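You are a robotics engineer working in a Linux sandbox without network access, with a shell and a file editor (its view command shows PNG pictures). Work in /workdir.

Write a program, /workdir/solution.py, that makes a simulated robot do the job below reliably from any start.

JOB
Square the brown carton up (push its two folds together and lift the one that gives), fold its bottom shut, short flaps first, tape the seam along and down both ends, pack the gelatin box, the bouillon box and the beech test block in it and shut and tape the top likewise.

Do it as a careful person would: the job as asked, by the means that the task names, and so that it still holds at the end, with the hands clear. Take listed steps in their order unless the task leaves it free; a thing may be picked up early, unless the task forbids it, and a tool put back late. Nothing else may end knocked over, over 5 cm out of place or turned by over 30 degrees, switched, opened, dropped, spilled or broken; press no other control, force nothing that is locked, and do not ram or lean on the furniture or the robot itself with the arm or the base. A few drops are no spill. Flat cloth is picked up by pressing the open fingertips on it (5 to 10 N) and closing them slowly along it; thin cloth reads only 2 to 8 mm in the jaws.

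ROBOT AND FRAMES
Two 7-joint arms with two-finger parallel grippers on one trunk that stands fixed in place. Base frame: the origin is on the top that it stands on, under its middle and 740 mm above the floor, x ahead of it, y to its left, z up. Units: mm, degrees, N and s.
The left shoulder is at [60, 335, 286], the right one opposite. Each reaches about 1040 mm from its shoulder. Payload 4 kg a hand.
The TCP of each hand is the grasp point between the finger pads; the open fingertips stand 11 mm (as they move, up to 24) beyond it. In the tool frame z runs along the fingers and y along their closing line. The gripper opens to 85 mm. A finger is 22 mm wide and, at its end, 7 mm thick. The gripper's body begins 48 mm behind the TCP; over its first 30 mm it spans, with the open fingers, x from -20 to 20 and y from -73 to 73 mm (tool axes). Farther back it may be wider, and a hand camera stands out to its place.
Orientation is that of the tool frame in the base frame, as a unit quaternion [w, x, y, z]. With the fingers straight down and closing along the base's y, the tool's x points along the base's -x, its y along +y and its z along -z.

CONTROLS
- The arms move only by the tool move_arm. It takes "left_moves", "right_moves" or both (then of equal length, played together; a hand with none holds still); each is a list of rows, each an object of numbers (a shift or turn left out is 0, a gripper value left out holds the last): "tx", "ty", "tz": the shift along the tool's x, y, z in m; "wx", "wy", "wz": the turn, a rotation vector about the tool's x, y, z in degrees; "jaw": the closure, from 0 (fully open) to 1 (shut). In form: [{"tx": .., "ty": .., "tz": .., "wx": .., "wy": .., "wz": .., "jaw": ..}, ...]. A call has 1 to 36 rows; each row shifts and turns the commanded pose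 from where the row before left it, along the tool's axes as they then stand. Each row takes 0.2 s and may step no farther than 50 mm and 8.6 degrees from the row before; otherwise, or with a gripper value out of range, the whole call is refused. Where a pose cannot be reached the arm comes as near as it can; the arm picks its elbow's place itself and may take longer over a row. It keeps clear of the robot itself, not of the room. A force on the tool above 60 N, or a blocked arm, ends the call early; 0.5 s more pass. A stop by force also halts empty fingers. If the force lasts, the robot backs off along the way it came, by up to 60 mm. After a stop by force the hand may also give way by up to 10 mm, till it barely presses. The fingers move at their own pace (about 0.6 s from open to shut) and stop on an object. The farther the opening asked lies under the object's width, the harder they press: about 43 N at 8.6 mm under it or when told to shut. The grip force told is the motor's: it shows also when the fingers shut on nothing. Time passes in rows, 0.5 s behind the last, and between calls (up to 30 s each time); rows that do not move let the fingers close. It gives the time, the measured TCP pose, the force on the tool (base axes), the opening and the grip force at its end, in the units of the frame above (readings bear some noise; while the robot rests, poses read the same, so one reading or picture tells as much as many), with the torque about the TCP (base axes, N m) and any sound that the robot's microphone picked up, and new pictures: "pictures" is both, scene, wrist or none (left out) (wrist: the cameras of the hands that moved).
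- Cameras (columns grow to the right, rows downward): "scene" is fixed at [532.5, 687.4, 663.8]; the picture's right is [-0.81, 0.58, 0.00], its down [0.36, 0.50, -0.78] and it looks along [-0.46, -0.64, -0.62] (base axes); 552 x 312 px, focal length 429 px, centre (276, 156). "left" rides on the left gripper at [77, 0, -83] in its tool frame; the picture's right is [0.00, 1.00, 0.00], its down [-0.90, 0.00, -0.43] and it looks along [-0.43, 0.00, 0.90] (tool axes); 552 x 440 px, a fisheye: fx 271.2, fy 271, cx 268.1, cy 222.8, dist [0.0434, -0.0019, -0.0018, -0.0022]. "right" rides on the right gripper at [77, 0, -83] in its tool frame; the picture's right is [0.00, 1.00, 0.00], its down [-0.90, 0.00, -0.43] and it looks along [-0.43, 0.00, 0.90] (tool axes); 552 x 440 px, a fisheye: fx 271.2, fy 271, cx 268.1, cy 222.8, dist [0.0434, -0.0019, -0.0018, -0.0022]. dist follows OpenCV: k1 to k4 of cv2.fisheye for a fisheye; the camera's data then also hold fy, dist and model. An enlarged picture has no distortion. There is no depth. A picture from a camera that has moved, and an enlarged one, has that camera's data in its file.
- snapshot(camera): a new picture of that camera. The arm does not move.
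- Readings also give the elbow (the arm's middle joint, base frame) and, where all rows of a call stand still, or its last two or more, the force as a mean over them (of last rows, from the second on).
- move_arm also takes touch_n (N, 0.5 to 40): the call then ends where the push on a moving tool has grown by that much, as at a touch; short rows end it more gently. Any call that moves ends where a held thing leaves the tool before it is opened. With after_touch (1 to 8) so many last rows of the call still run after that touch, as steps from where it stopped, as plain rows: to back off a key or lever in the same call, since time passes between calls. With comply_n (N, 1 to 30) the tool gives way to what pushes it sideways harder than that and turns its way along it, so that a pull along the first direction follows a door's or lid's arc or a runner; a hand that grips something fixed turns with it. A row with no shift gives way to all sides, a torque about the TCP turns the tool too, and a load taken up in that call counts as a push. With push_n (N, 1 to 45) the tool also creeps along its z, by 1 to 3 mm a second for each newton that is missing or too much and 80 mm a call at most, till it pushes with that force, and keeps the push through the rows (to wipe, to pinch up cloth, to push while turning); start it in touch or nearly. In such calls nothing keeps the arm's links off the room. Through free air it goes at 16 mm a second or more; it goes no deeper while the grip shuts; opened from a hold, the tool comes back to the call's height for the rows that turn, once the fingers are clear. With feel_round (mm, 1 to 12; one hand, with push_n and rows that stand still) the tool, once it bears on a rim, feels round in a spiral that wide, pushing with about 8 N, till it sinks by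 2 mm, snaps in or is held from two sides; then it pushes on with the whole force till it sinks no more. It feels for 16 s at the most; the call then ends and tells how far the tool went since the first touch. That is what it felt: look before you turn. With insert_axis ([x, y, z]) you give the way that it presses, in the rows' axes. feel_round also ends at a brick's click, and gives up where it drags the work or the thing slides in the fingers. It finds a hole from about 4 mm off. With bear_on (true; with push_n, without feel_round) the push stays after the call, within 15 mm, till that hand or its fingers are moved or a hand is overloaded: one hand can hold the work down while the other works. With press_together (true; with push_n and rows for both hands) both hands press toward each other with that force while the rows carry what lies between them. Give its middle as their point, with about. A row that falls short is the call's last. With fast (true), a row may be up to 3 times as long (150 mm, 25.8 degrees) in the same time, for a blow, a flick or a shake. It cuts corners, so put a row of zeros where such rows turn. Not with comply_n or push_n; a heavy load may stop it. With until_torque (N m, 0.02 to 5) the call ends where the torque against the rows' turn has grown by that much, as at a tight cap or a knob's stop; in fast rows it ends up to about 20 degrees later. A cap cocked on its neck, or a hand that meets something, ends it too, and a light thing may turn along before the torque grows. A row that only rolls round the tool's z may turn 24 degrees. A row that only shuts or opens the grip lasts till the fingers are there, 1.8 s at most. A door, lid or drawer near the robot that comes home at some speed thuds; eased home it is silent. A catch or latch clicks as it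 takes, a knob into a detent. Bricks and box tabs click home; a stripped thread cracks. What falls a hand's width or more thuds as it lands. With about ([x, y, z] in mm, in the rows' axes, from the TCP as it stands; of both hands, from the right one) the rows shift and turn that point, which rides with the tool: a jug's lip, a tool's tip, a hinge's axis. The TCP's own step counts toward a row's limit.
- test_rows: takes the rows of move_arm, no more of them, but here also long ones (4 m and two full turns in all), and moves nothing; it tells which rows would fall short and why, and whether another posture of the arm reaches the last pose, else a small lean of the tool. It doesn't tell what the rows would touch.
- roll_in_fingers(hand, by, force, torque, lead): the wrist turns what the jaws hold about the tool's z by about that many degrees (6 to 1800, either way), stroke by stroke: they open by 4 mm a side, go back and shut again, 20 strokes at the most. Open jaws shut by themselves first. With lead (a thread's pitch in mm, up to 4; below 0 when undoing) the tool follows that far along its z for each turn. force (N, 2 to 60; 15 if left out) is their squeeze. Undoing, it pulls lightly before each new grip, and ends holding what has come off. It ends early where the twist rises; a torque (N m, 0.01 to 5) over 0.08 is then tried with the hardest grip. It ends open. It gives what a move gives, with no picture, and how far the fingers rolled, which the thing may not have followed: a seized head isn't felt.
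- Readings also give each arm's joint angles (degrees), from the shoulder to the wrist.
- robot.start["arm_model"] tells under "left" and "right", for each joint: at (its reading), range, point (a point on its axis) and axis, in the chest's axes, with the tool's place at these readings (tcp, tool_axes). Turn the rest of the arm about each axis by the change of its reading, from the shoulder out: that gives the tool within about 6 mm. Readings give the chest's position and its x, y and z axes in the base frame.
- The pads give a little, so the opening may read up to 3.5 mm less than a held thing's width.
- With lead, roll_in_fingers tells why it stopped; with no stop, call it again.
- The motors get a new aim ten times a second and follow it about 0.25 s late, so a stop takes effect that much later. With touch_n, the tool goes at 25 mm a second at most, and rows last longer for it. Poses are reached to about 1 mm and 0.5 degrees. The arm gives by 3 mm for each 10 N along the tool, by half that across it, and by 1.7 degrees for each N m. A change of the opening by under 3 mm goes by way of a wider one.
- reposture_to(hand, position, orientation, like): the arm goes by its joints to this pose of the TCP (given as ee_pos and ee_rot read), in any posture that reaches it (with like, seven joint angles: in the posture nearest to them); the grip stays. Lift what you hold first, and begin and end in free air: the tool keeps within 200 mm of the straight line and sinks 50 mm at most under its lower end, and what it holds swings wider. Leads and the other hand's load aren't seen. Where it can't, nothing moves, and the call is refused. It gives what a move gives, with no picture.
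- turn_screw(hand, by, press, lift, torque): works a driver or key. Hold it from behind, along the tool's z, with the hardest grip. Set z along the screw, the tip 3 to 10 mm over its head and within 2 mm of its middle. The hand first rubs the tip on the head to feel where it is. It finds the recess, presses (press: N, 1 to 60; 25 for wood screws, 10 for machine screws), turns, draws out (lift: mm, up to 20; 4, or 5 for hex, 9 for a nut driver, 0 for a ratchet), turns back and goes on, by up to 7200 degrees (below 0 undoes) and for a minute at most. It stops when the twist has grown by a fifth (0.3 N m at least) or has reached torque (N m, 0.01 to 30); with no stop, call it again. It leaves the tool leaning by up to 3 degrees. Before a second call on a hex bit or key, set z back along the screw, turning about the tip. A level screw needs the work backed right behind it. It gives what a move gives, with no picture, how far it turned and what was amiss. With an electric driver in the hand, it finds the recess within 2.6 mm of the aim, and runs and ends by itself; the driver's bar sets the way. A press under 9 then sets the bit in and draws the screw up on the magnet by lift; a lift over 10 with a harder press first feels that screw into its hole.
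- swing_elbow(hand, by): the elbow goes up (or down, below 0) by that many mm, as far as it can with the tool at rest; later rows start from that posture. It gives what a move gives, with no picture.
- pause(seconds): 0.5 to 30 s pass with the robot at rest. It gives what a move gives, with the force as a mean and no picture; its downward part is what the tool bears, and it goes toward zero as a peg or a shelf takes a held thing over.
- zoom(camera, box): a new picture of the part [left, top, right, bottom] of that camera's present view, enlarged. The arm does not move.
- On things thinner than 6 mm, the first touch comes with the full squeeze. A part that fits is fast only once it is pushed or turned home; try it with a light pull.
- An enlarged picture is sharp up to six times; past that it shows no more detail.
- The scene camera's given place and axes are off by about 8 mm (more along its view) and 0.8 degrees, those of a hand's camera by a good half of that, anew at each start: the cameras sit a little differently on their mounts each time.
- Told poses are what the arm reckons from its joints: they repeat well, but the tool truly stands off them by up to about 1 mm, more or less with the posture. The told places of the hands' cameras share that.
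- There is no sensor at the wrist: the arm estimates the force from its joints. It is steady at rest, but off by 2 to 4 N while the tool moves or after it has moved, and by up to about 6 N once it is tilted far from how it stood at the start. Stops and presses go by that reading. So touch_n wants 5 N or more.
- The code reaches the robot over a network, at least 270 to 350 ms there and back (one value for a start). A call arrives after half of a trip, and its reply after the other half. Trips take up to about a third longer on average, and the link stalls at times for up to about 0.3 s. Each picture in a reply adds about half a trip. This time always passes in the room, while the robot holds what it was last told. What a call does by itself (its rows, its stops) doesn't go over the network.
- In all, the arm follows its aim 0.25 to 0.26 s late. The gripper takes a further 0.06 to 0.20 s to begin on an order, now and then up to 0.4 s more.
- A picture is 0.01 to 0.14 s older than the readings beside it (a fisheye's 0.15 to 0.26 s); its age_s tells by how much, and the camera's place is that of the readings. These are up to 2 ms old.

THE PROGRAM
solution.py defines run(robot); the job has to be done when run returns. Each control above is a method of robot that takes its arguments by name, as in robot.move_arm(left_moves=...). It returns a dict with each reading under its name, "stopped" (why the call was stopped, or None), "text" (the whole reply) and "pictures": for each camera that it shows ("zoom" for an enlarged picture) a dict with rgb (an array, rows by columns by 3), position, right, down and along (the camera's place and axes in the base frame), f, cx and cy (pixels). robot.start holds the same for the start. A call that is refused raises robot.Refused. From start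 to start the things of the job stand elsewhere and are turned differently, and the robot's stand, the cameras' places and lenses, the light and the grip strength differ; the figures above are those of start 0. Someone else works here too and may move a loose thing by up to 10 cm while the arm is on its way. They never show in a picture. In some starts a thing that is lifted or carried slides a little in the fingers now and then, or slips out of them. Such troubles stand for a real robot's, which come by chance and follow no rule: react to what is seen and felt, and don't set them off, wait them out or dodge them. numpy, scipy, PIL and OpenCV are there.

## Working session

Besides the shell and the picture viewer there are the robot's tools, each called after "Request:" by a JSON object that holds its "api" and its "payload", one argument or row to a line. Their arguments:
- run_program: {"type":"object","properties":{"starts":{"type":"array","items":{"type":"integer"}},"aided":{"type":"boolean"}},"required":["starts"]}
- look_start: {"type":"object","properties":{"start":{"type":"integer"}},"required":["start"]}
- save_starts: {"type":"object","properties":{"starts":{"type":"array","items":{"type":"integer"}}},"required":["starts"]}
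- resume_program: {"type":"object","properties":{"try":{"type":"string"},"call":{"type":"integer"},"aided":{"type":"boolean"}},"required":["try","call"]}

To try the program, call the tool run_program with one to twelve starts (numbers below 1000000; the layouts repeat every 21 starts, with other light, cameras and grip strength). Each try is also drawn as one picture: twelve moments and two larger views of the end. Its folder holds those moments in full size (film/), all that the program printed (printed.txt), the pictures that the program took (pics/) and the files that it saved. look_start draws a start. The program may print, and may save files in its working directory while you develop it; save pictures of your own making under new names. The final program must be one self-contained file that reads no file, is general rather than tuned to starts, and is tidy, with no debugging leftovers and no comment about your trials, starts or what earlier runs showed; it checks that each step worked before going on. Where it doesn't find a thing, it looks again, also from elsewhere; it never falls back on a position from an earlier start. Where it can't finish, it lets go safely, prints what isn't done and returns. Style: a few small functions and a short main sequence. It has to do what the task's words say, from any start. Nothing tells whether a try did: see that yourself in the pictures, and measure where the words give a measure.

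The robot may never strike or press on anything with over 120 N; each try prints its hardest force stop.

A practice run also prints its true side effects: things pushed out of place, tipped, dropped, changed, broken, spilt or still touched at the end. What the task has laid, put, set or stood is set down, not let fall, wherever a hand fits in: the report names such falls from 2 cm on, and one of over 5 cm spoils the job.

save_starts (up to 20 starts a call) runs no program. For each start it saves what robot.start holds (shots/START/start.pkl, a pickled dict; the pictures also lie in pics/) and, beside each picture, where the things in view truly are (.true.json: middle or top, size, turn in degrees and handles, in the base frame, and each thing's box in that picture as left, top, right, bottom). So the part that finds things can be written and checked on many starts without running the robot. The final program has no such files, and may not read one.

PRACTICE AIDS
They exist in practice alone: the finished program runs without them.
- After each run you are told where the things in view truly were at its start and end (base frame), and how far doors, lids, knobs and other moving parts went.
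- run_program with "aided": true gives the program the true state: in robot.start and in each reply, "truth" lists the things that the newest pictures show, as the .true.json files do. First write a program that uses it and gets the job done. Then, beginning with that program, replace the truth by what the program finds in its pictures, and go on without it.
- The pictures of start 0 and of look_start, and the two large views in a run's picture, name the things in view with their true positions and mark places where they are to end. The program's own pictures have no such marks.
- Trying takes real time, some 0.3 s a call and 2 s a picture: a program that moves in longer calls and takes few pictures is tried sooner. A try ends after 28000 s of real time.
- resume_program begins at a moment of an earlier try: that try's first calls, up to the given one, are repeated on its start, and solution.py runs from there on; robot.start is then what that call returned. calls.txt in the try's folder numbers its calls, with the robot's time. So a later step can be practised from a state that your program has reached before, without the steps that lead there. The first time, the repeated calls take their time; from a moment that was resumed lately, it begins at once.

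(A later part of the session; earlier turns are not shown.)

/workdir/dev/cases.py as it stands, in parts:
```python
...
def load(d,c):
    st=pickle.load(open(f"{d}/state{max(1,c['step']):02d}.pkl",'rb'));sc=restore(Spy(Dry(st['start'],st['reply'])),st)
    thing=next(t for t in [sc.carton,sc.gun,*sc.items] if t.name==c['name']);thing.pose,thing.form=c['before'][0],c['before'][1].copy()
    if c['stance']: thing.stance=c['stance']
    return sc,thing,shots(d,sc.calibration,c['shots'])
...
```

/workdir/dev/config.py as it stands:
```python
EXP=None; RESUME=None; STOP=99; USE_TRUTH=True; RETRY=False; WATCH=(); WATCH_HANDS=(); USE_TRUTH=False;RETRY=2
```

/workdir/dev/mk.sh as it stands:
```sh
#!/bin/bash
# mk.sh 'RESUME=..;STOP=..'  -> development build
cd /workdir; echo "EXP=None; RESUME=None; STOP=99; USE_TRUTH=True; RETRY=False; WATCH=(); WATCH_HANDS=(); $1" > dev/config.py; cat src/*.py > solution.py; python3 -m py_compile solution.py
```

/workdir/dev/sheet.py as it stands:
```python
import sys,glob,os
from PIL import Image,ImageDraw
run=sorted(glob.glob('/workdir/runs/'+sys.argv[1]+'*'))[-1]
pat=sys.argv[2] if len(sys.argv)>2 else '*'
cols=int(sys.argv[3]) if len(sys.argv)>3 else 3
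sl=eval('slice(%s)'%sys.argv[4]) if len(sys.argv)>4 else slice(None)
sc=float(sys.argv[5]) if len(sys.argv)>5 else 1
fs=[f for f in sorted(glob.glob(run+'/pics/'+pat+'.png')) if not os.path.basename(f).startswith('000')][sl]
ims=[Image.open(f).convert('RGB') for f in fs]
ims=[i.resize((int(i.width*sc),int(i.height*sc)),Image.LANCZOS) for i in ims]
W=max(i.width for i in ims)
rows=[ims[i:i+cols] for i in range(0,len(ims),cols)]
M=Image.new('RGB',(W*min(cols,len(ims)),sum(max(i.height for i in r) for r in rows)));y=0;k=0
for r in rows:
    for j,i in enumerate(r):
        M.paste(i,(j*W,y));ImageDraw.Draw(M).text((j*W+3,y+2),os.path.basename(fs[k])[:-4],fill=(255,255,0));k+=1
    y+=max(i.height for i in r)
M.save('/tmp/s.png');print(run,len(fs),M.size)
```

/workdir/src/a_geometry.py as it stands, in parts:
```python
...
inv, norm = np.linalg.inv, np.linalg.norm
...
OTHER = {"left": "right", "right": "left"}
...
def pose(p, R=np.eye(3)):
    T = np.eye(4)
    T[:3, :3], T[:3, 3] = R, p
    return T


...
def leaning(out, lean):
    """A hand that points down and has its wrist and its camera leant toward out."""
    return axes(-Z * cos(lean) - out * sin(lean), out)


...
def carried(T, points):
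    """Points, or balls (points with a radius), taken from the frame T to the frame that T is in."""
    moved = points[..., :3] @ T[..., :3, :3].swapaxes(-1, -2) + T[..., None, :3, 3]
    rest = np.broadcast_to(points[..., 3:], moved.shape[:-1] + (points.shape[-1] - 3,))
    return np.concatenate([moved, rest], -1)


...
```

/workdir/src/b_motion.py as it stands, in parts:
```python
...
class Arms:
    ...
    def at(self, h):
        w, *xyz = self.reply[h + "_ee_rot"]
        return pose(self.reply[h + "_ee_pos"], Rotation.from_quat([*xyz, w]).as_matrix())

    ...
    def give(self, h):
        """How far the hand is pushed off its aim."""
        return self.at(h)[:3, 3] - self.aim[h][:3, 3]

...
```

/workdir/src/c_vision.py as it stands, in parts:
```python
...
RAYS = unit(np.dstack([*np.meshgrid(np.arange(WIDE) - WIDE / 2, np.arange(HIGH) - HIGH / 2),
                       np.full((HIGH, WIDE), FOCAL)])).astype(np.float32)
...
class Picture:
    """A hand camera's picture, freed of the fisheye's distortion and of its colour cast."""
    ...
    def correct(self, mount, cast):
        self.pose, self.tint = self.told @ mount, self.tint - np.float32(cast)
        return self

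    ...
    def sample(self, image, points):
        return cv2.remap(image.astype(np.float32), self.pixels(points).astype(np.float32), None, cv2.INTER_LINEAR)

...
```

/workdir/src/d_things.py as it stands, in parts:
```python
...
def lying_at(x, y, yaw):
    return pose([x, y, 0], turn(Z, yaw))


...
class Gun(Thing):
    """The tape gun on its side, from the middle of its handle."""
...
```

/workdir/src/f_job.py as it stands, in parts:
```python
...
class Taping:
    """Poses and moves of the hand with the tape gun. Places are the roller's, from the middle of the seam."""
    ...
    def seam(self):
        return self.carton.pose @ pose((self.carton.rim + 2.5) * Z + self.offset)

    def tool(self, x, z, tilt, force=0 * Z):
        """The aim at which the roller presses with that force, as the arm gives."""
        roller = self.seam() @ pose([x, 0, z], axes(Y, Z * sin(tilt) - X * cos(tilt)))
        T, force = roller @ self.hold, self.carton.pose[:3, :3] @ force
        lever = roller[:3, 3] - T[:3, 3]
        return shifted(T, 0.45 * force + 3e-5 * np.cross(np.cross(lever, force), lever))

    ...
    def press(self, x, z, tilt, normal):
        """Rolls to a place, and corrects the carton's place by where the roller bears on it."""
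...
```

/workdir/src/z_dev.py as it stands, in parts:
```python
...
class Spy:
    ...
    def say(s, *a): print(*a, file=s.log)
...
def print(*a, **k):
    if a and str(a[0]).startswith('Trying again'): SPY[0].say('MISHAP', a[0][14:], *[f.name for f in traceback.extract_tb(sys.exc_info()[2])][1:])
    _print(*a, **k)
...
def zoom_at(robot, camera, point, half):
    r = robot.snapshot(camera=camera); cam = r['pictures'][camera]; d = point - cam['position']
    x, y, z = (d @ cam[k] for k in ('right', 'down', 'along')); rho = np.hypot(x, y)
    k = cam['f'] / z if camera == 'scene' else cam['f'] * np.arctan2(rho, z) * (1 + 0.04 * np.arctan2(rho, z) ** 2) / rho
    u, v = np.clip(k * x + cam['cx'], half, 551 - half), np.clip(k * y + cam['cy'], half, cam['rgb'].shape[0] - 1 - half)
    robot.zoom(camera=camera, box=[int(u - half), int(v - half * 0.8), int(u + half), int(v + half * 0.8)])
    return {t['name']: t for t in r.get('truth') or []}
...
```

View /tmp/s.png

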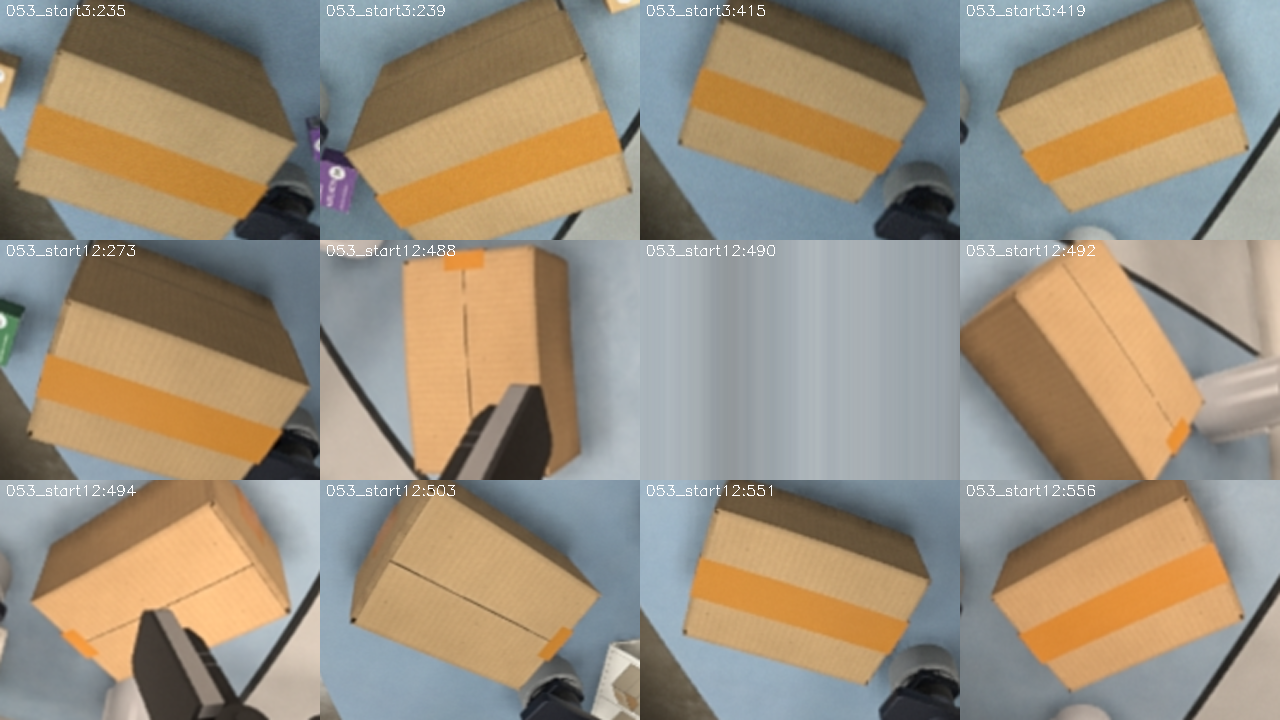

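```bash
cd /workdir; cat dev/exp1.py | head -40; cat > dev/tapeinit.py <<'E'
h, holder = scene.gun_hand, OTHER[scene.gun_hand]
grip = pose([28, 0, 31], leaning(X, -45)); arms.held[h] = scene.gun, grip
tp = Taping(scene, grip); top = Gun.ROLLER_RADIUS
def roller(): return (inv(tp.seam()) @ arms.at(h) @ inv(tp.hold))[:3, 3]
def look(tag=''):
    t = zoom_at(robot, 'scene', tp.seam()[:3, 3], 62)
    c = [v for k, v in t.items() if k == 'brown carton']
    spy.say('LOOK', tag, 'roller', roller(), [(v['centre'], v['yaw']) for v in c], {k[13:-5]: v['now'] for k, v in t.items() if END in k and 'now' in v})
E
cat > dev/exp1.py <<'E'
END='bottom'
exec(open('/workdir/dev/tapeinit.py').read())
spy.say('roller', roller()); tp.offset += (roller() - [-5, 0, top]) * [1, 0, 1]; arms.aim[h] = tp.tool(-5, top, -22, -8 * Z)
spy.say('give', arms.give(h)); look()
for x, tilt in ((30, -18), (70, -2), (105, 15)):
    tp.press(x, top, tilt, Z); look(x)
for x, tilt in ((70, 15), (30, 15), (70, 15), (105, 15)):
    tp.press(x, top, tilt, Z); look(x)
E
dev/mk.sh 'RESUME=("053_start0",10);EXP="exp1"'
```

```text
h='left'; grip=pose([28,0,31],leaning(X,-45)); arms.held[h]=(scene.gun,grip)
def true():
    spy.snapshot('scene'); T,f=true_state(spy,carton,spy.n); spy.say('true',T[:2,3],bearing(T[:3,0]),f); return T,f
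for err in (9,6,4,2,0):
    T,f=true(); wall=90-f[0]
    carton.pose=T@pose(-114*X)@lying_at(0,0,err-wall)@pose(114*X); tp=Taping(scene,grip); spy.say('ERR',err)
    arms.move({h: tp.outline()[:2] if err==9 else tp.outline()[1]}, step=15); arms.heard=''
    arms.move({h: tp.tool(-tp.END,-52,-22,8*X)},step=5)
    arms.move({h: tp.tool(-tp.END,-8,-22,8*X)},step=5)
    if 'rip' in arms.heard: break
    arms.move({h: tp.tool(-tp.END-14,-8,-22)},step=5)
T,f=true(); carton.pose=T
arms.move({h: [tp.tool(-113, 6, -22), tp.tool(-110, 11.5, -22)]}, step=3)
for x in (-100,-55,-5): tp.press(x,12.5,-22,Z)
zoom_at(robot,'scene',(arms.at(h)@inv(tp.hold))[:3,3]-50*X,50)
```

Request:
{"api": "resume_program", "payload": {
  "try": "053_start0",
  "call": 231,
  "aided": true
}}

```text
start 0: the program ran to its end; ended at 731 s after 23 calls; force stops 0; side effects: loan carton front bottom is still touched; loan tape gun is still touched; picture: runs/054_start0/film.png
truly, at the start (base frame, mm): brown carton middle [142.0, 80.0, 2.0], turned 90.0 degrees; gelatin box middle [57.0, -193.0, 15.0], turned -5.0 degrees; brown carton inside top [187.0, 80.0, 79.0], turned 90.0 degrees; bouillon box middle [163.0, -244.0, 16.0], turned 6.0 degrees; beech test block middle [262.0, -197.0, 18.0], turned 138.0 degrees; brown carton front bottom flap middle [231.0, 80.0, 2.0], turned to 0.0 degrees (shut 90.0, open 0.0); brown carton back bottom flap middle [231.0, 230.0, 11.0], turned to 0.0 degrees (shut 90.0, open 0.0); brown carton left bottom flap middle [227.0, 45.0, 8.0], turned to 0.0 degrees (shut 90.0, open 0.0); brown carton right bottom flap middle [227.0, 265.0, 4.0], turned to -0.0 degrees (shut 90.0, open 0.0)
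truly, at the end (base frame, mm): brown carton middle [248.0, -154.0, 126.0], turned 4.0 degrees; gelatin box middle [15.0, -160.0, 15.0], turned 135.0 degrees; brown carton inside top [243.0, -78.0, 171.0], turned 4.0 degrees; bouillon box middle [-96.0, -96.0, 16.0], turned 90.0 degrees; beech test block middle [-65.0, -224.0, 18.0], turned -134.0 degrees; brown carton front bottom flap middle [246.0, -116.0, 177.0], turned to 90.3 degrees (shut 90.0, open 0.0); red tape gun middle [433.0, -91.0, 313.0], turned 180.0 degrees; brown carton right bottom flap middle [316.0, -73.0, 173.0], turned to 90.0 degrees (shut 90.0, open 0.0); brown carton back bottom flap middle [239.0, -39.0, 177.0], turned to 90.1 degrees (shut 90.0, open 0.0); brown carton left bottom flap middle [169.0, -83.0, 173.0], turned to 90.0 degrees (shut 90.0, open 0.0); brown carton right wall middle [354.0, -69.0, 126.0], turned to 90.1 degrees (shut 90.0, open 0.0); brown carton left wall middle [131.0, -85.0, 127.0], turned to 90.1 degrees (shut 90.0, open 0.0); brown carton front top flap middle [248.0, -154.0, 38.0], turned to 0.9 degrees (shut 90.0, open 0.0); brown carton back wall middle [237.0, -1.0, 126.0], turned to 89.9 degrees (shut 90.0, open 0.0); brown carton right top flap middle [354.0, -70.0, 41.0], turned to 0.0 degrees (shut 90.0, open 0.0); brown carton left top flap middle [131.0, -85.0, 42.0], turned to 0.8 degrees (shut 90.0, open 0.0)
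truly, parts that move: brown carton front bottom flap turns from 90 (shut) to 0 (open) degrees: 0 at the start, -0.3 to 90.3 on the way, 90.3 at the end; brown carton back bottom flap turns from 90 (shut) to 0 (open) degrees: 0 at the start, 0 to 90.3 on the way, 90.1 at the end; brown carton left bottom flap turns from 90 (shut) to 0 (open) degrees: 0 at the start, 0 to 164.4 on the way, 90 at the end; brown carton right bottom flap turns from 90 (shut) to 0 (open) degrees: -0 at the start, -0 to 162.6 on the way, 90 at the end; brown carton back wall turns from 90 (shut) to 0 (open) degrees: 178 at the start, 45 to 178 on the way, 89.9 at the end; brown carton left wall turns from 90 (shut) to 0 (open) degrees: 2 at the start, 2 to 135 on the way, 90.1 at the end; brown carton right wall turns from 90 (shut) to 0 (open) degrees: 2 at the start, 2 to 135 on the way, 90.1 at the end; brown carton back top flap turns from 90 (shut) to 0 (open) degrees: 0 at the start, 0 to 2.6 on the way, 1.6 at the end
```

```bash
cd /workdir; cut -c1-200 runs/054_start0/log.txt; python3 dev/sheet.py 054_start0 '*zoom*' 4 : 0.6
```

```text
roller [ 2.1 -0.1 11.8]
give [0.6 0.4 3.5]
LOOK  roller [-5.  -0.1 12.5] [([248.0, -155.0, 126.0], 4.0)] {'front bottom': 90.3, 'right bottom': 90.0, 'back bottom': 90.3, 'left bottom': 90.0}
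  #204 t=705 l[312.8 -87.4 391.3] F[-2  2  0] w=22.1/43 heard: rip
LOOK 30 roller [30.6 -0.1 12.5] [([248.0, -155.0, 126.0], 4.0)] {'front bottom': 90.3, 'right bottom': 90.0, 'back bottom': 90.3, 'left bottom': 90.0}
  #205 t=710 l[407.9 -87.8 371.7] F[-3  2  3] w=22.1/43 heard: rip
LOOK 70 roller [68.7  0.6 12.5] [([248.0, -155.0, 126.0], 4.0)] {'front bottom': 90.3, 'right bottom': 90.0, 'back bottom': 90.2, 'left bottom': 90.0}
  #206 t=716 l[493.3 -88.9 334.1] F[-3  2  4] w=22.1/43
LOOK 105 roller [103.1   0.5  12.5] [([248.0, -154.0, 126.0], 4.0)] {'front bottom': 90.3, 'right bottom': 90.0, 'back bottom': 90.2, 'left bottom': 90.0}
  #207 t=720 l[459.  -88.9 334.2] F[0 1 6] w=22.1/43
LOOK 70 roller [69.  -0.9 12.5] [([248.0, -154.0, 126.0], 4.0)] {'front bottom': 90.3, 'right bottom': 90.0, 'back bottom': 90.2, 'left bottom': 90.0}
  #208 t=723 l[418.8 -88.6 334.3] F[0 1 6] w=22.1/43
LOOK 30 roller [28.8 -1.6 12.5] [([248.0, -154.0, 126.0], 4.0)] {'front bottom': 90.3, 'right bottom': 90.0, 'back bottom': 90.2, 'left bottom': 90.0}
  #209 t=727 l[458.  -89.4 333.8] F[-3  1  4] w=22.1/43
LOOK 70 roller [67.6 -0.9 12.5] [([248.0, -154.0, 126.0], 4.0)] {'front bottom': 90.3, 'right bottom': 90.0, 'back bottom': 90.1, 'left bottom': 90.0}
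  #210 t=730 l[492.6 -89.6 333.4] F[-3  1  3] w=22.1/43
LOOK 105 roller [101.7  -0.7  12.5] [([248.0, -154.0, 126.0], 4.0)] {'front bottom': 90.3, 'right bottom': 90.0, 'back bottom': 90.1, 'left bottom': 90.0}Traceback (most recent call last):
  File "/workdir/dev/sheet.py", line 6, in <module>
    sl=eval('slice(%s)'%sys.argv[4]) if len(sys.argv)>4 else slice(None)
       ~~~~^^^^^^^^^^^^^^^^^^^^^^^^^
  File "<string>", line 1
    slice(:)
          ^
SyntaxError: invalid syntax
```

View /tmp/s.png

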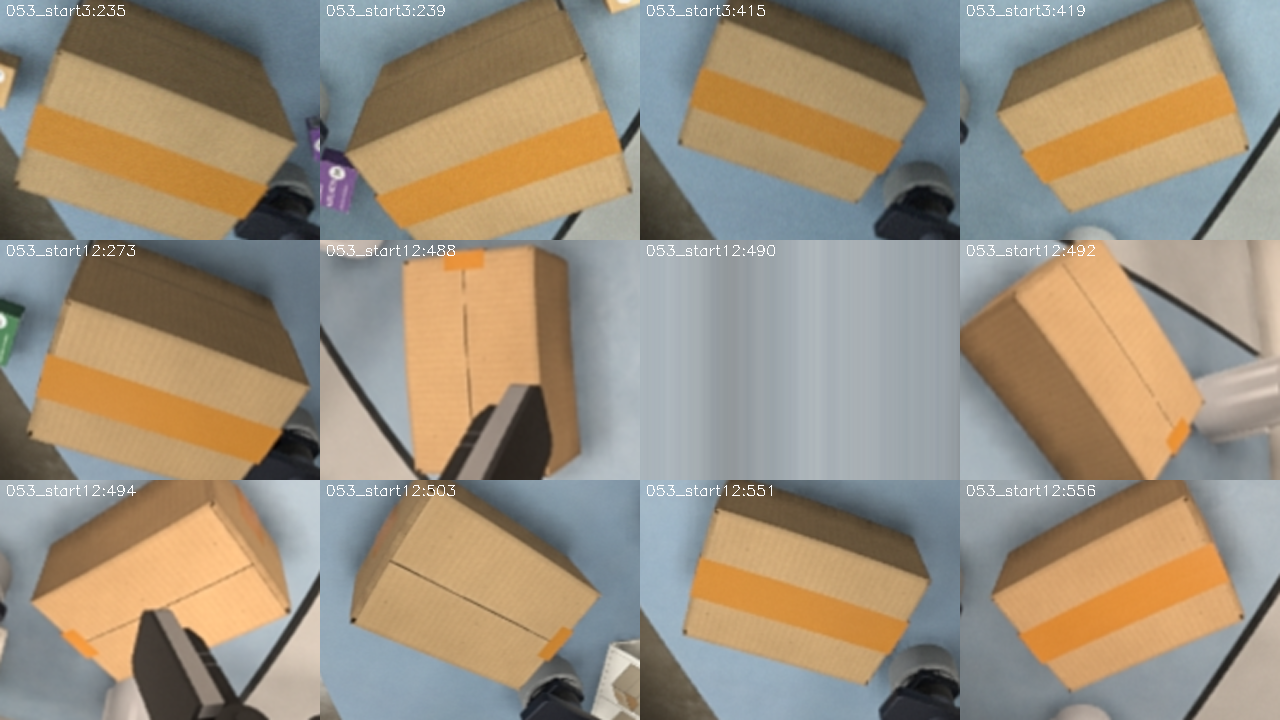

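```bash
cd /workdir; python3 dev/sheet.py 054_start0 '*zoom*' 4 None 0.6
```

```text
/workdir/runs/054_start0 8 (1324, 374)
```

View /tmp/s.png

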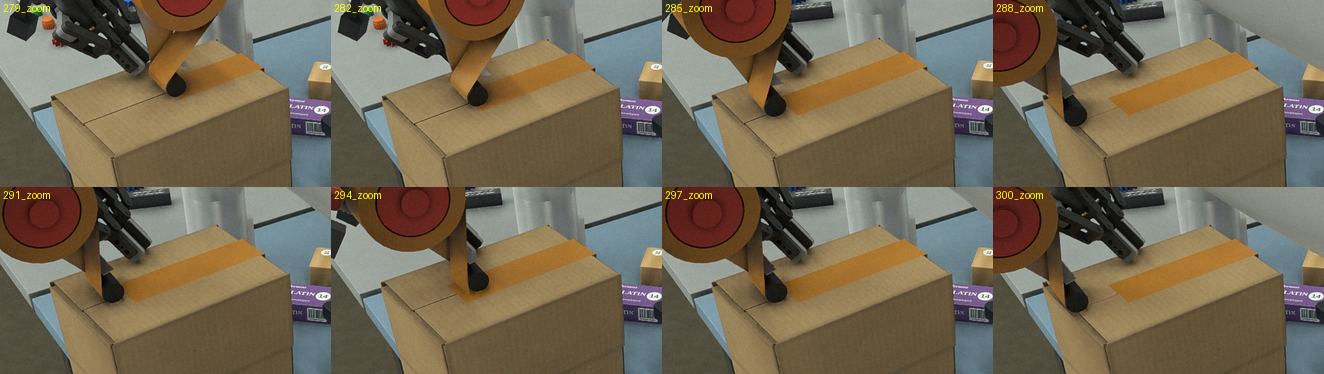

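```bash
cd /workdir; grep -A1 SHUT runs/053_start{0,3,12}/log.txt | cut -c1-150; cat > dev/exp1.py <<'E'
END='bottom'
exec(open('/workdir/dev/tapeinit.py').read())
tp.offset += (roller() - [-5, 0, top]) * [1, 0, 1]; arms.aim[h] = tp.tool(-5, top, -22, -8 * Z)
for x, tilt in ((30, -18), (70, -2), (105, 15)):
    tp.press(x, top, tilt, Z)
for dy in (4, 4, 4):
    tp.offset += dy * Y; spy.say('dy', tp.offset)
    for x, tilt in ((70, 15), (30, 15), (70, 15), (105, 15)):
        tp.press(x, top, tilt, Z)
    look(x)
E
dev/mk.sh 'RESUME=("053_start0",10);EXP="exp1"'
```

```text
runs/053_start0/log.txt:SHUT [239.5 -78. ] 5.5 [89.2 90.  90. ] had [240. -89.] -0.7500000000000001 (np.float64(0.9817569936198556), np.float64(0.0016
runs/053_start0/log.txt-   true [241.8 -79.3] 6.000000000000001 [88.6 90.1 89.3]
--
runs/053_start0/log.txt:SHUT [228.5 -87. ] -0.7500000000000001 [89.8 90.  90. ] had [232.5 -88.5] -0.7500000000000001 (np.float64(0.9833217512161223),
runs/053_start0/log.txt-   true [232.5 -89. ] -1.0000000000000024 [89.9 89.7 89.3]
--
runs/053_start3/log.txt:SHUT [234.5 -85. ] 1.25 [90.5 90.  90. ] had [237.5 -88. ] 1.25 (np.float64(0.980822578699795), np.float64(0.01886150538219724
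runs/053_start3/log.txt-   true [237.8 -87. ] 1.0 [89.1 89.8 89.9]
--
runs/053_start3/log.txt:SHUT [225. -87.] 0.5000000000000001 [90.2 90.  90. ] had [230.5 -84.5] 0.5000000000000001 (np.float64(0.9827690650871643), np.
runs/053_start3/log.txt-   true [229.7 -87. ] 0.9999999999999885 [90.  89.8 89.6]
--
runs/053_start12/log.txt:SHUT [230.5 -87.5] 2.5 [89.2 90.  90. ] had [232.  -91.5] 2.0 (np.float64(0.9945311508691791), np.float64(0.01193530094780331
runs/053_start12/log.txt-   true [232.9 -90. ] 2.0 [88.8 89.9 89.6]
--
runs/053_start12/log.txt:SHUT [226. -86.] 4.75 [89.8 90.  89. ] had [229. -94.] 0.2500000000000002 (np.float64(0.992452408240852), np.float64(0.007229
runs/053_start12/log.txt-   true [228.5 -87.3] 4.999999999999994 [89.8 90.1 88.4]
--
runs/053_start12/log.txt:SHUT [229.5 -87. ] 4.75 [89.8 90.  89. ] had [231. -87.] 5.0 (np.float64(0.9938097844501785), np.float64(0.010637259685761687
runs/053_start12/log.txt-   true [232.5 -87.3] 4.999999999999994 [89.8 90.7 90.3]
```

Request:
{"api": "resume_program", "payload": {
  "try": "053_start0",
  "call": 231,
  "aided": true
}}

```text
start 0: the program ran to its end; ended at 747 s after 21 calls; force stops 0; side effects: loan carton front bottom is still touched; loan tape gun is still touched; picture: runs/055_start0/film.png
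truly, at the start (base frame, mm): brown carton middle [142.0, 80.0, 2.0], turned 90.0 degrees; gelatin box middle [57.0, -193.0, 15.0], turned -5.0 degrees; brown carton inside top [187.0, 80.0, 79.0], turned 90.0 degrees; bouillon box middle [163.0, -244.0, 16.0], turned 6.0 degrees; beech test block middle [262.0, -197.0, 18.0], turned 138.0 degrees; brown carton front bottom flap middle [231.0, 80.0, 2.0], turned to 0.0 degrees (shut 90.0, open 0.0); brown carton back bottom flap middle [231.0, 230.0, 11.0], turned to 0.0 degrees (shut 90.0, open 0.0); brown carton left bottom flap middle [227.0, 45.0, 8.0], turned to 0.0 degrees (shut 90.0, open 0.0); brown carton right bottom flap middle [227.0, 265.0, 4.0], turned to -0.0 degrees (shut 90.0, open 0.0)
truly, at the end (base frame, mm): brown carton middle [248.0, -154.0, 126.0], turned 4.0 degrees; gelatin box middle [15.0, -160.0, 15.0], turned 135.0 degrees; brown carton inside top [243.0, -78.0, 171.0], turned 4.0 degrees; bouillon box middle [-96.0, -96.0, 16.0], turned 90.0 degrees; beech test block middle [-65.0, -224.0, 18.0], turned -134.0 degrees; brown carton front bottom flap middle [246.0, -116.0, 177.0], turned to 90.3 degrees (shut 90.0, open 0.0); red tape gun middle [433.0, -78.0, 312.0], turned 179.0 degrees; brown carton right bottom flap middle [316.0, -72.0, 173.0], turned to 90.0 degrees (shut 90.0, open 0.0); brown carton back bottom flap middle [239.0, -39.0, 177.0], turned to 90.3 degrees (shut 90.0, open 0.0); brown carton left bottom flap middle [169.0, -83.0, 173.0], turned to 90.0 degrees (shut 90.0, open 0.0); brown carton right wall middle [354.0, -69.0, 126.0], turned to 90.1 degrees (shut 90.0, open 0.0); brown carton left wall middle [131.0, -85.0, 126.0], turned to 90.1 degrees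 (shut 90.0, open 0.0); brown carton front top flap middle [248.0, -154.0, 38.0], turned to 0.9 degrees (shut 90.0, open 0.0); brown carton back wall middle [237.0, -1.0, 126.0], turned to 89.9 degrees (shut 90.0, open 0.0); brown carton right top flap middle [354.0, -70.0, 41.0], turned to 0.0 degrees (shut 90.0, open 0.0); brown carton left top flap middle [131.0, -85.0, 42.0], turned to 0.8 degrees (shut 90.0, open 0.0)
truly, parts that move: brown carton front bottom flap turns from 90 (shut) to 0 (open) degrees: 0 at the start, 0 to 90.3 on the way, 90.3 at the end; brown carton back bottom flap turns from 90 (shut) to 0 (open) degrees: 0 at the start, 0 to 90.3 on the way, 90.3 at the end; brown carton left bottom flap turns from 90 (shut) to 0 (open) degrees: 0 at the start, 0 to 90 on the way, 90 at the end; brown carton right bottom flap turns from 90 (shut) to 0 (open) degrees: -0 at the start, -0 to 90 on the way, 90 at the end; brown carton right wall turns from 90 (shut) to 0 (open) degrees: 90.1 at the start, 90.1 to 90.1 on the way, 90.1 at the end; brown carton left wall turns from 90 (shut) to 0 (open) degrees: 90.1 at the start, 90.1 to 90.1 on the way, 90.1 at the end; brown carton front top flap turns from 90 (shut) to 0 (open) degrees: 1.1 at the start, 0.9 to 1.1 on the way, 0.9 at the end; brown carton back wall turns from 90 (shut) to 0 (open) degrees: 89.9 at the start, 89.9 to 89.9 on the way, 89.9 at the end
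```

```bash
cd /workdir; cut -c1-110 runs/055_start0/log.txt; python3 dev/sheet.py 055_start0 '*zoom*' 3 None 0.8
```

```text
  #204 t=704 l[312.8 -87.2 391.3] F[0 1 1] w=22.1/43 heard: rip
  #205 t=708 l[408.2 -88.3 372. ] F[-2  1  4] w=22.1/43 heard: rip
  #206 t=713 l[492.6 -89.4 334.3] F[-3  1  5] w=22.1/43
dy [ 7.1  4.  -2.2]
  #207 t=716 l[459.3 -85.1 334.3] F[0 2 6] w=22.1/43 heard: rip
  #208 t=718 l[419.4 -84.3 334.2] F[0 1 6] w=22.1/43 heard: rip
  #209 t=721 l[457.9 -85.4 333.2] F[-3  1  5] w=22.1/43 heard: rip
  #210 t=723 l[492.6 -85.4 333.2] F[-3  1  6] w=22.1/43 heard: rip
LOOK 105 roller [101.5   0.4  12.5] [([248.0, -154.0, 126.0], 4.0)] {'front bottom': 90.3, 'right bottom': 90.
dy [ 7.1  8.  -2.2]
  #211 t=727 l[459.  -81.  334.2] F[0 0 4] w=22.1/42 heard: rip
  #212 t=729 l[419.2 -80.7 334. ] F[0 1 6] w=22.1/43 heard: rip
  #213 t=732 l[457.9 -81.4 332.7] F[-3  1  5] w=22.1/43 heard: rip
  #214 t=734 l[492.5 -81.4 332.5] F[-2  0  5] w=22.1/42 heard: rip
LOOK 105 roller [100.8   0.8  12.5] [([248.0, -154.0, 126.0], 4.0)] {'front bottom': 90.3, 'right bottom': 90.
dy [ 7.1 12.  -2.4]
  #215 t=738 l[459.2 -77.7 333.5] F[1 1 6] w=22.1/42 heard: rip
  #216 t=740 l[419.7 -76.4 333.2] F[0 0 6] w=22.1/42 heard: rip
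  #217 t=743 l[457.6 -76.9 332.5] F[-3  0  5] w=22.1/43 heard: rip
  #218 t=746 l[492.2 -77.3 332.5] F[-4  0  6] w=22.1/43 heard: rip
LOOK 105 roller [100.8   0.8  12.5] [([248.0, -154.0, 126.0], 4.0)] {'front bottom': 90.3, 'right bottom': 90.
/workdir/runs/055_start0 3 (1323, 249)
```

View /tmp/s.png

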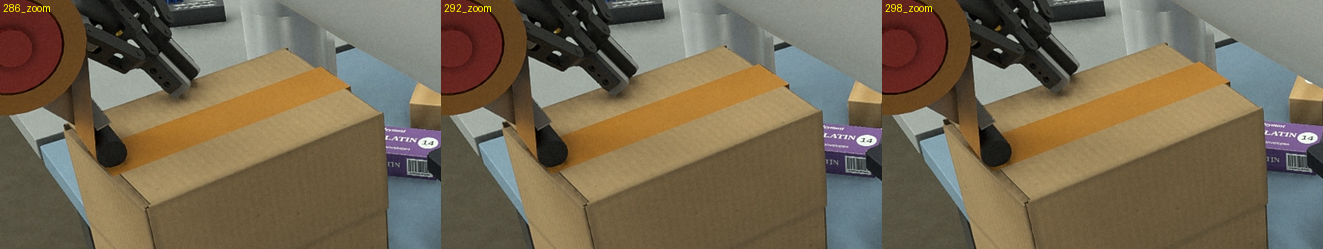

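```bash
cd /workdir; awk '/^STEP 17/,0' runs/053_start12/log.txt | grep -v ' hop ' | sed 's/hardest press.*//' | cut -c1-190 | sed -n '30p;37,52p'; ls runs/053_start12/pics | tail -8; python3 - <<'E'
import pickle
for r in ('053_start12','053_start0','053_start3'):
  for k in (10,11,17,18):
    t=pickle.load(open(f'/workdir/runs/{r}/state{k:02d}.pkl','rb'))['truth']
    print(r,k,{n[2:-5]:v['now'] for n,v in sorted(t.items()) if ('top' if k>12 else 'bottom') in n and 'now' in v})
E
```

```text
see carton [488, 490, 492, 494, 497, 499, 501, 503] ok=True q=[0.96, 0.0] 1.0s at [231. -87.] 5.0 [89.5 90.  87. ] ERR [-1.5  0.4] 0.0 true form [89.8 91.6 90.3]
see carton [513] ok=True q=[0.97, 0.0] 0.2s at [230. -87.] 3.7 [90.8 90.  88. ] ERR [-2.5  0.5] -1.2 true form [89.8 91.6 90.3]
  #514 t=1555 r[297.2 -85.3 119.1] F[-3  0 13] w=85.6/0 
SHUT [229.5 -87. ] 4.75 [89.8 90.  89. ] had [231. -87.] 5.0 (np.float64(0.9938097844501785), np.float64(0.010637259685761687))
   true [232.5 -87.3] 4.999999999999994 [89.8 90.7 90.3]
  REFUSED left [204. 607. 212.] [ -59.    6.    7.  119.   -4.   53. -128.] it found no way there; nothing moved
  #520 t=1571 l[110.1 -95.6 256. ] F[ 2  2 -4] w=22.0/33 
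  #521 t=1573 l[132.9 -93.4 254.3] F[-4  1 -3] w=22.0/33 
  #522 t=1576 l[136.6 -92.7 296.7] F[-3  1 -5] w=22.0/33 heard: rip 
  #523 t=1578 l[146.2 -92.9 318.9] F[ 2  2 -4] w=22.0/33 heard: rip 
  #524 t=1580 l[156.4 -91.7 317.3] F[ 0  1 -1] w=22.0/33 
  #525 t=1581 l[157.3 -92.  317. ] F[2 2 9] w=22.0/33 
  #526 t=1584 l[201.9 -88.4 316.8] F[-1  2 10] w=22.0/33 heard: rip 
  #527 t=1587 l[251.5 -84.  316.6] F[0 2 9] w=22.0/32 heard: rip, rip 
  #528 t=1589 r[297.6 -85.8 154.6] F[-2  0  1] w=85.2/0 
  #529 t=1591 r[ 255.5 -144.6  142.4] F[-1 -2  2] w=16.8/0 
  #530 t=1593 r[ 255.  -143.9  129.7] F[-1 -1 12] w=16.8/0 
572_right.json
572_right.png
574_right.json
574_right.png
612_right.json
612_right.png
617_left.json
617_left.png
053_start12 10 {'back bottom': 44.1, 'front bottom': 44.1, 'left bottom': 88.0, 'right bottom': 87.6}
053_start12 11 {'back bottom': 90.2, 'front bottom': 90.3, 'left bottom': 90.0, 'right bottom': 90.0}
053_start12 17 {'back top': 43.6, 'front top': 44.4, 'left top': 90.2, 'right top': 92.6}
053_start12 18 {'back top': 90.4, 'front top': 90.5, 'left top': 92.1, 'right top': 92.5}
053_start0 10 {'back bottom': 44.0, 'front bottom': 44.5, 'left bottom': 88.4, 'right bottom': 87.8}
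053_start0 11 {'back bottom': 90.1, 'front bottom': 90.3, 'left bottom': 90.0, 'right bottom': 90.0}
053_start0 17 {'back top': 43.8, 'front top': 44.6, 'left top': 86.6, 'right top': 87.7}
053_start0 18 {'back top': 90.2, 'front top': 90.3, 'left top': 90.0, 'right top': 90.0}
053_start3 10 {'back bottom': 44.0, 'front bottom': 44.4, 'left bottom': 87.4, 'right bottom': 87.4}
053_start3 11 {'back bottom': 90.2, 'front bottom': 90.3, 'left bottom': 90.0, 'right bottom': 90.0}
053_start3 17 {'back top': 43.8, 'front top': 44.5, 'left top': 86.5, 'right top': 87.5}
053_start3 18 {'back top': 90.2, 'front top': 90.3, 'left top': 90.0, 'right top': 90.0}
```

```bash
cd /workdir; for r in 046_start0 047_start0 053_start0 053_start3 053_start12; do echo $r; grep -E 'l\[[ 0-9.-]+ +([23][0-9]|4[0-5])\.[0-9 ]\] .*w=2[123]\.[0-9]/[1-9]' runs/$r/log.txt | cut -c1-75; done; cat > /tmp/v2.py <<'E'
import cv2,numpy as np,glob
fs=sorted(glob.glob('/workdir/runs/05[12]_start0/pics/*.png')); print([f[14:].replace('_start0/pics','') for f in fs])
E
python3 /tmp/v2.py; ls runs/04[67]_start0/pics/*left.png | wc -l
```

```text
046_start0
  #207 t=611 l[155.3 529.2  30.9] F[-1  0  1] w=22.1/43
  #247 t=702 l[155.  530.3  30.8] F[-2  0 -3] w=22.1/43 stopped in row 9 (l
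047_start0
  #224 t=646 l[150.8 528.3  30.8] F[-1  1  2] w=22.1/43
  #265 t=746 l[150.7 529.   30.4] F[-2  0 -3] w=22.1/43 stopped in row 10 (
053_start0
  #211 t=651 l[153.9 528.8  30.7] F[-1  0  0] w=22.1/43
  #248 t=747 l[153.7 528.9  30.9] F[-1  0 -4] w=22.1/42 stopped in row 10 (
  #394 t=1209 l[152.1 529.7  30.7] F[-1  1  0] w=22.1/43
  #431 t=1308 l[152.4 529.6  30.4] F[-1  0 -5] w=22.1/43 stopped in row 10 
053_start3
  #190 t=633 l[-266.2  480.2   30.8] F[-1  0  0] w=22.0/21
  #231 t=741 l[-266.4  480.2   30.7] F[-1  0 -3] w=22.0/21 stopped in row 1
  #373 t=1187 l[-268.1  477.8   30.8] F[-1 -1  0] w=22.0/21
  #411 t=1299 l[-269.1  478.7   30.9] F[ 0  0 -2] w=22.0/21 stopped in row 
053_start12
  #228 t=668 l[-314.5  435.7   30.7] F[2 2 2] w=22.0/33
  #452 t=1364 l[-316.   440.2   30.1] F[2 1 0] w=22.0/33 hardest press of b
  #480 t=1438 l[-315.8  440.6   36. ] F[ 2  2 -1] w=22.0/32 hardest press o
  #510 t=1542 l[-318.   439.4   30. ] F[1 1 1] w=22.0/32 hardest press of b
  #547 t=1644 l[-317.7  439.6   30. ] F[ 2  2 -4] w=22.0/33 hardest press o
['051/308_left.png', '051/309_zoom.png', '051/310_scene.png', '051/311_zoom.png', '051/313_left.png', '051/314_zoom.png', '051/315_scene.png', '051/316_zoom.png', '051/318_left.png', '051/319_zoom.png', '051/321_left.png', '051/322_zoom.png', '051/324_left.png', '051/325_zoom.png', '051/327_left.png', '051/328_zoom.png', '051/329_scene.png', '051/330_zoom.png', '052/308_scene.png', '052/312_scene.png', '052/317_scene.png', '052/318_zoom.png']
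46
```

```bash
cd /workdir; awk '/^STEP 10/,/^STEP 11/' runs/053_start12/log.txt | grep -v ' hop r' | cut -c1-120 | sed -n '8,62p' | grep -v ' r\['; cat runs/053_start12/printed.txt | cut -c1-200
```

```text
  #227 t=666 l[-314.4  435.6   30.4] F[1 2 2] w=54.0/0
  #228 t=668 l[-314.5  435.7   30.7] F[2 2 2] w=22.0/33
  #229 t=670 l[-315.4  435.6  141.3] F[ 1  1 -3] w=22.0/33
see carton [231] ok=True q=[0.97, -0.04] 0.2s at [232.  -90.5] 1.0 [88.8 90.  44. ] ERR [-2.  -0.4] -1.0 true form [88.7
SHUT [230.5 -87.5] 2.5 [89.2 90.  90. ] had [232.  -91.5] 2.0 (np.float64(0.9945311508691791), np.float64(0.011935300947
   true [232.9 -90. ] 2.0 [88.8 89.9 89.6]
  #234 t=692 hop l[248 641 262] q=[ -60    3    7  114  -12   52 -136] off=1 
  #235 t=694 hop l[434 362 412] q=[ -36  -15   -8  112  -34   57 -142] off=1 
  #236 t=697 hop l[290  16 533] q=[ -14  -32  -22  110  -58   63 -146] off=1 
  #237 t=699 hop l[ 60 -89 461] q=[   5  -36  -38  115  -64   62 -140] off=1 
  #238 t=701 hop l[111 -94 432] q=[   3  -17  -43  111  -57   63 -126] off=1 
  #239 t=704 l[110.3 -94.3 329.5] F[ 1  1 -3] w=22.0/33
  #240 t=706 l[134.  -93.2 328.3] F[-4  1 -1] w=22.0/33
  #241 t=708 l[137.  -92.4 371.2] F[-4  1 -4] w=22.0/33 heard: rip
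  #242 t=710 l[139.8 -92.8 371.8] F[-3  2 -2] w=22.0/33
  #243 t=712 l[149.1 -93.1 392.6] F[ 2  1 -4] w=22.0/33 heard: rip
  #244 t=714 l[159.1 -92.7 392.1] F[0 0 1] w=22.0/33
  #245 t=714 l[159.6 -92.5 391.9] F[1 1 7] w=22.0/33
  #246 t=718 l[204.3 -90.9 391.7] F[0 1 7] w=22.0/33 heard: rip
  #247 t=720 l[253.7 -88.9 391.5] F[ 0  1 11] w=22.0/32 heard: rip, rip
  #252 t=731 l[304.2 -87.2 389.4] F[ 0 -1  3] w=22.0/33 heard: rip
  #253 t=736 l[398.5 -84.  368.8] F[1 2 4] w=22.0/33 heard: rip, rip
  #254 t=740 l[483.1 -81.3 331.1] F[1 2 4] w=22.0/32 heard: rip, rip
  #255 t=744 l[502.7 -80.1 316.2] F[ 2  2 -3] w=22.0/33
  #256 t=745 l[495.2 -79.8 319.9] F[ 7  2 -3] w=22.0/32 heard: rip
  #257 t=746 l[491.3 -79.6 320.5] F[ 9  3 -3] w=22.0/33
  #258 t=749 l[488.9 -79.2 279.3] F[10  2 -2] w=22.0/33 heard: rip
  #259 t=751 l[467.3 -80.3 293.6] F[10  0 -3] w=22.4/32 heard: snap
  #260 t=753 l[504.7 -80.9 292.1] F[ 1  3 -2] w=22.4/33
  #261 t=754 l[506.9 -80.3 392.5] F[ 2  2 -4] w=22.4/32
  #265 t=764 hop l[582 482 257] q=[ -34   40  -10   64  -18   84 -123] off=0 
  #266 t=768 hop l[ 94 799 236] q=[ -74   30   13   81    0   75 -103] off=3 
  #267 t=772 hop l[-315  436  141] q=[-101   39   43  120   31   39 -122] off=0 
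  #268 t=776 l[-314.8  435.3   54. ] F[ 1  2 -3] w=22.0/33
  #269 t=778 l[-313.7  436.8   47.4] F[ 2  2 -4] w=22.0/33 stopped in row 4 (left hand): the force on the tool changed b
  #270 t=779 l[-314.5  436.1   48.2] F[2 1 1] w=29.6/0
  #271 t=781 l[-312.7  438.8  158.4] F[1 2 1] w=29.6/0
  #274 t=789 hop l[-66 680 116] q=[ -78   34   16  109   21   54 -119] off=3 
  #275 t=791 hop l[287 641 169] q=[ -61   29  -18   99   16   66 -120] off=4 
  #276 t=795 hop l[454 347 296] q=[ -46   24  -55   89   12   78 -122] off=1 
  #277 t=797 hop l[299  64 442] q=[ -30   17  -86   80    3   90 -120] off=4 
see carton [273, 278] ok=True q=[0.96, 0.0] 0.3s at [232.  -89.5] 3.0 [88.5 90.  90. ] ERR [ 0.2 -1.4] 0.0 true form [90
STEP 11 turn the carton over: call 278 clock 797 real 1102
Trying again: a move ended early (stopped (right hand): the arm was blocked (forearm on something outside); the commanded pose is now the measured one).
Trying again: a move ended early (out of reach).
reached 18 call 556 clock 1663 real 2354
```

```bash
cd /workdir; python3 - <<'E'
import cv2,numpy as np,pickle
a=[cv2.imread(f'runs/051_start0/pics/{n}_left.png') for n in (308,327)]
import glob
fs=sorted(glob.glob('runs/047_start0/pics/*_right.png')); print([f[-13:-10] for f in fs]); fs=sorted(glob.glob('runs/046_start0/pics/*_right.png')); print([f[-13:-10] for f in fs])
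b=[pickle.load(open(f'runs/053_start12/shot{n}.pkl','rb'))[1]['rgb'][...,::-1] for n in (457,515)]
cv2.imwrite('/tmp/s.png',np.vstack([np.hstack(a),np.hstack(b)]))
E
```

```text
['000', '019', '021', '024', '027', '060', '077', '109', '116', '132', '137', '148', '153', '165', '180', '198', '203', '211', '217', '224', '232', '244', '253', '274', '315', '339', '356', '362', '367', '387', '389', '391', '394', '398', '403']
['244', '264', '302', '315', '330', '339', '348']
```

View /tmp/s.png

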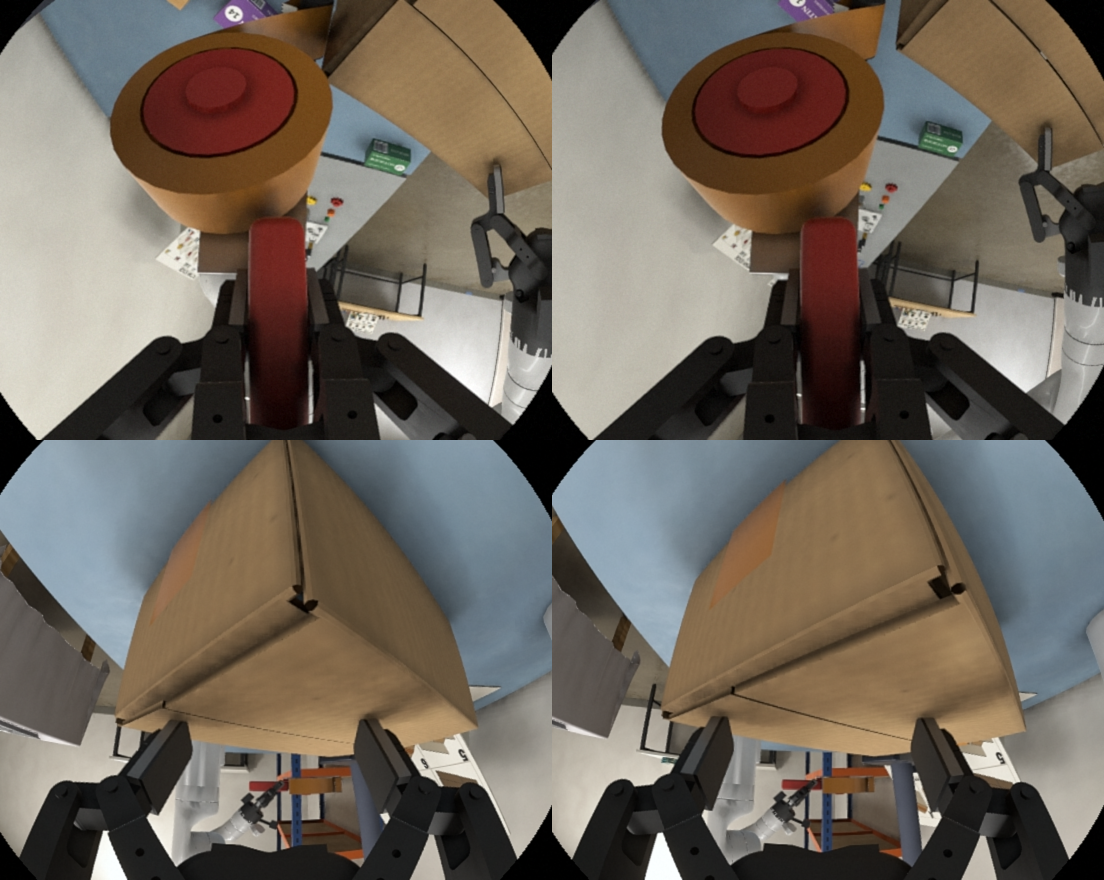

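```bash
cd /workdir; cat > dev/lib.py <<'E'
import sys,glob,pickle,json
for f in sorted(glob.glob('/workdir/src/[a-y]*.py')): exec(compile(open(f).read(),f,'exec'))
np.set_printoptions(precision=1,suppress=True,linewidth=170)
def state(run,k): return pickle.load(open(f'/workdir/runs/{run}/state{k:02d}.pkl','rb'))
def shot(run,n):
    h,s,b=pickle.load(open(f'/workdir/runs/{run}/shot{n:03d}.pkl','rb')); p=Picture(s,b).correct(*state(run,int(sorted(glob.glob(f'/workdir/runs/{run}/state*'))[-1][-6:-4]))['scene']['calibration'][h]); p.rgb=flat(s); return p
def flat(s):
    angle=np.arccos(RAYS[...,2]); scale=np.polyval([*s['dist'][::-1],1],angle**2)/np.sinc(angle/np.pi)
    return cv2.remap(s['rgb'],(RAYS[...,:2]*scale[...,None]*(s['f'],s['fy'])+(s['cx'],s['cy'])).astype(np.float32),None,cv2.INTER_CUBIC)
def pic(path):
    s=json.load(open(path[:-4]+'.json')); s['rgb']=cv2.imread(path)[...,::-1].copy(); return s
E
cat > /tmp/t.py <<'E'
exec(open('/workdir/dev/lib.py').read())
out=[]
for run,n,T in (('053_start12',457,lying_at(228.5,-87.3,5)),('053_start0',399,lying_at(232.5,-89,-1)),('053_start3',378,lying_at(229.7,-87,1))):
    p=shot(run,n); z,y=np.mgrid[115:-10:-0.5,-85:85:0.5]; P=carried(T,np.dstack([0*y+114,y,z]))
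    im=p.sample(p.rgb,P).astype(np.uint8)
    for zz in range(0,111,10): cv2.line(im,(0,230-2*zz),(12+20*(zz%50==0),230-2*zz),(255,255,255))
    out.append(im)
cv2.imwrite('/tmp/s.png',np.hstack(out)[...,::-1])
print(open('/workdir/runs/051_start0/pics/308_left.json').read()[:600])
E
python3 /tmp/t.py
```

```text
{"position": [116.3, 24.0, 335.1], "right": [0.9677, 0.0009, -0.2521], "down": [0.2375, -0.3383, 0.9106], "along": [-0.0844, -0.941, -0.3276], "f": 271.2, "cx": 268.1, "cy": 222.8, "fy": 271.0, "dist": [0.0434, -0.0019, -0.0018, -0.0022], "model": "fisheye", "age_s": 0.188}
```

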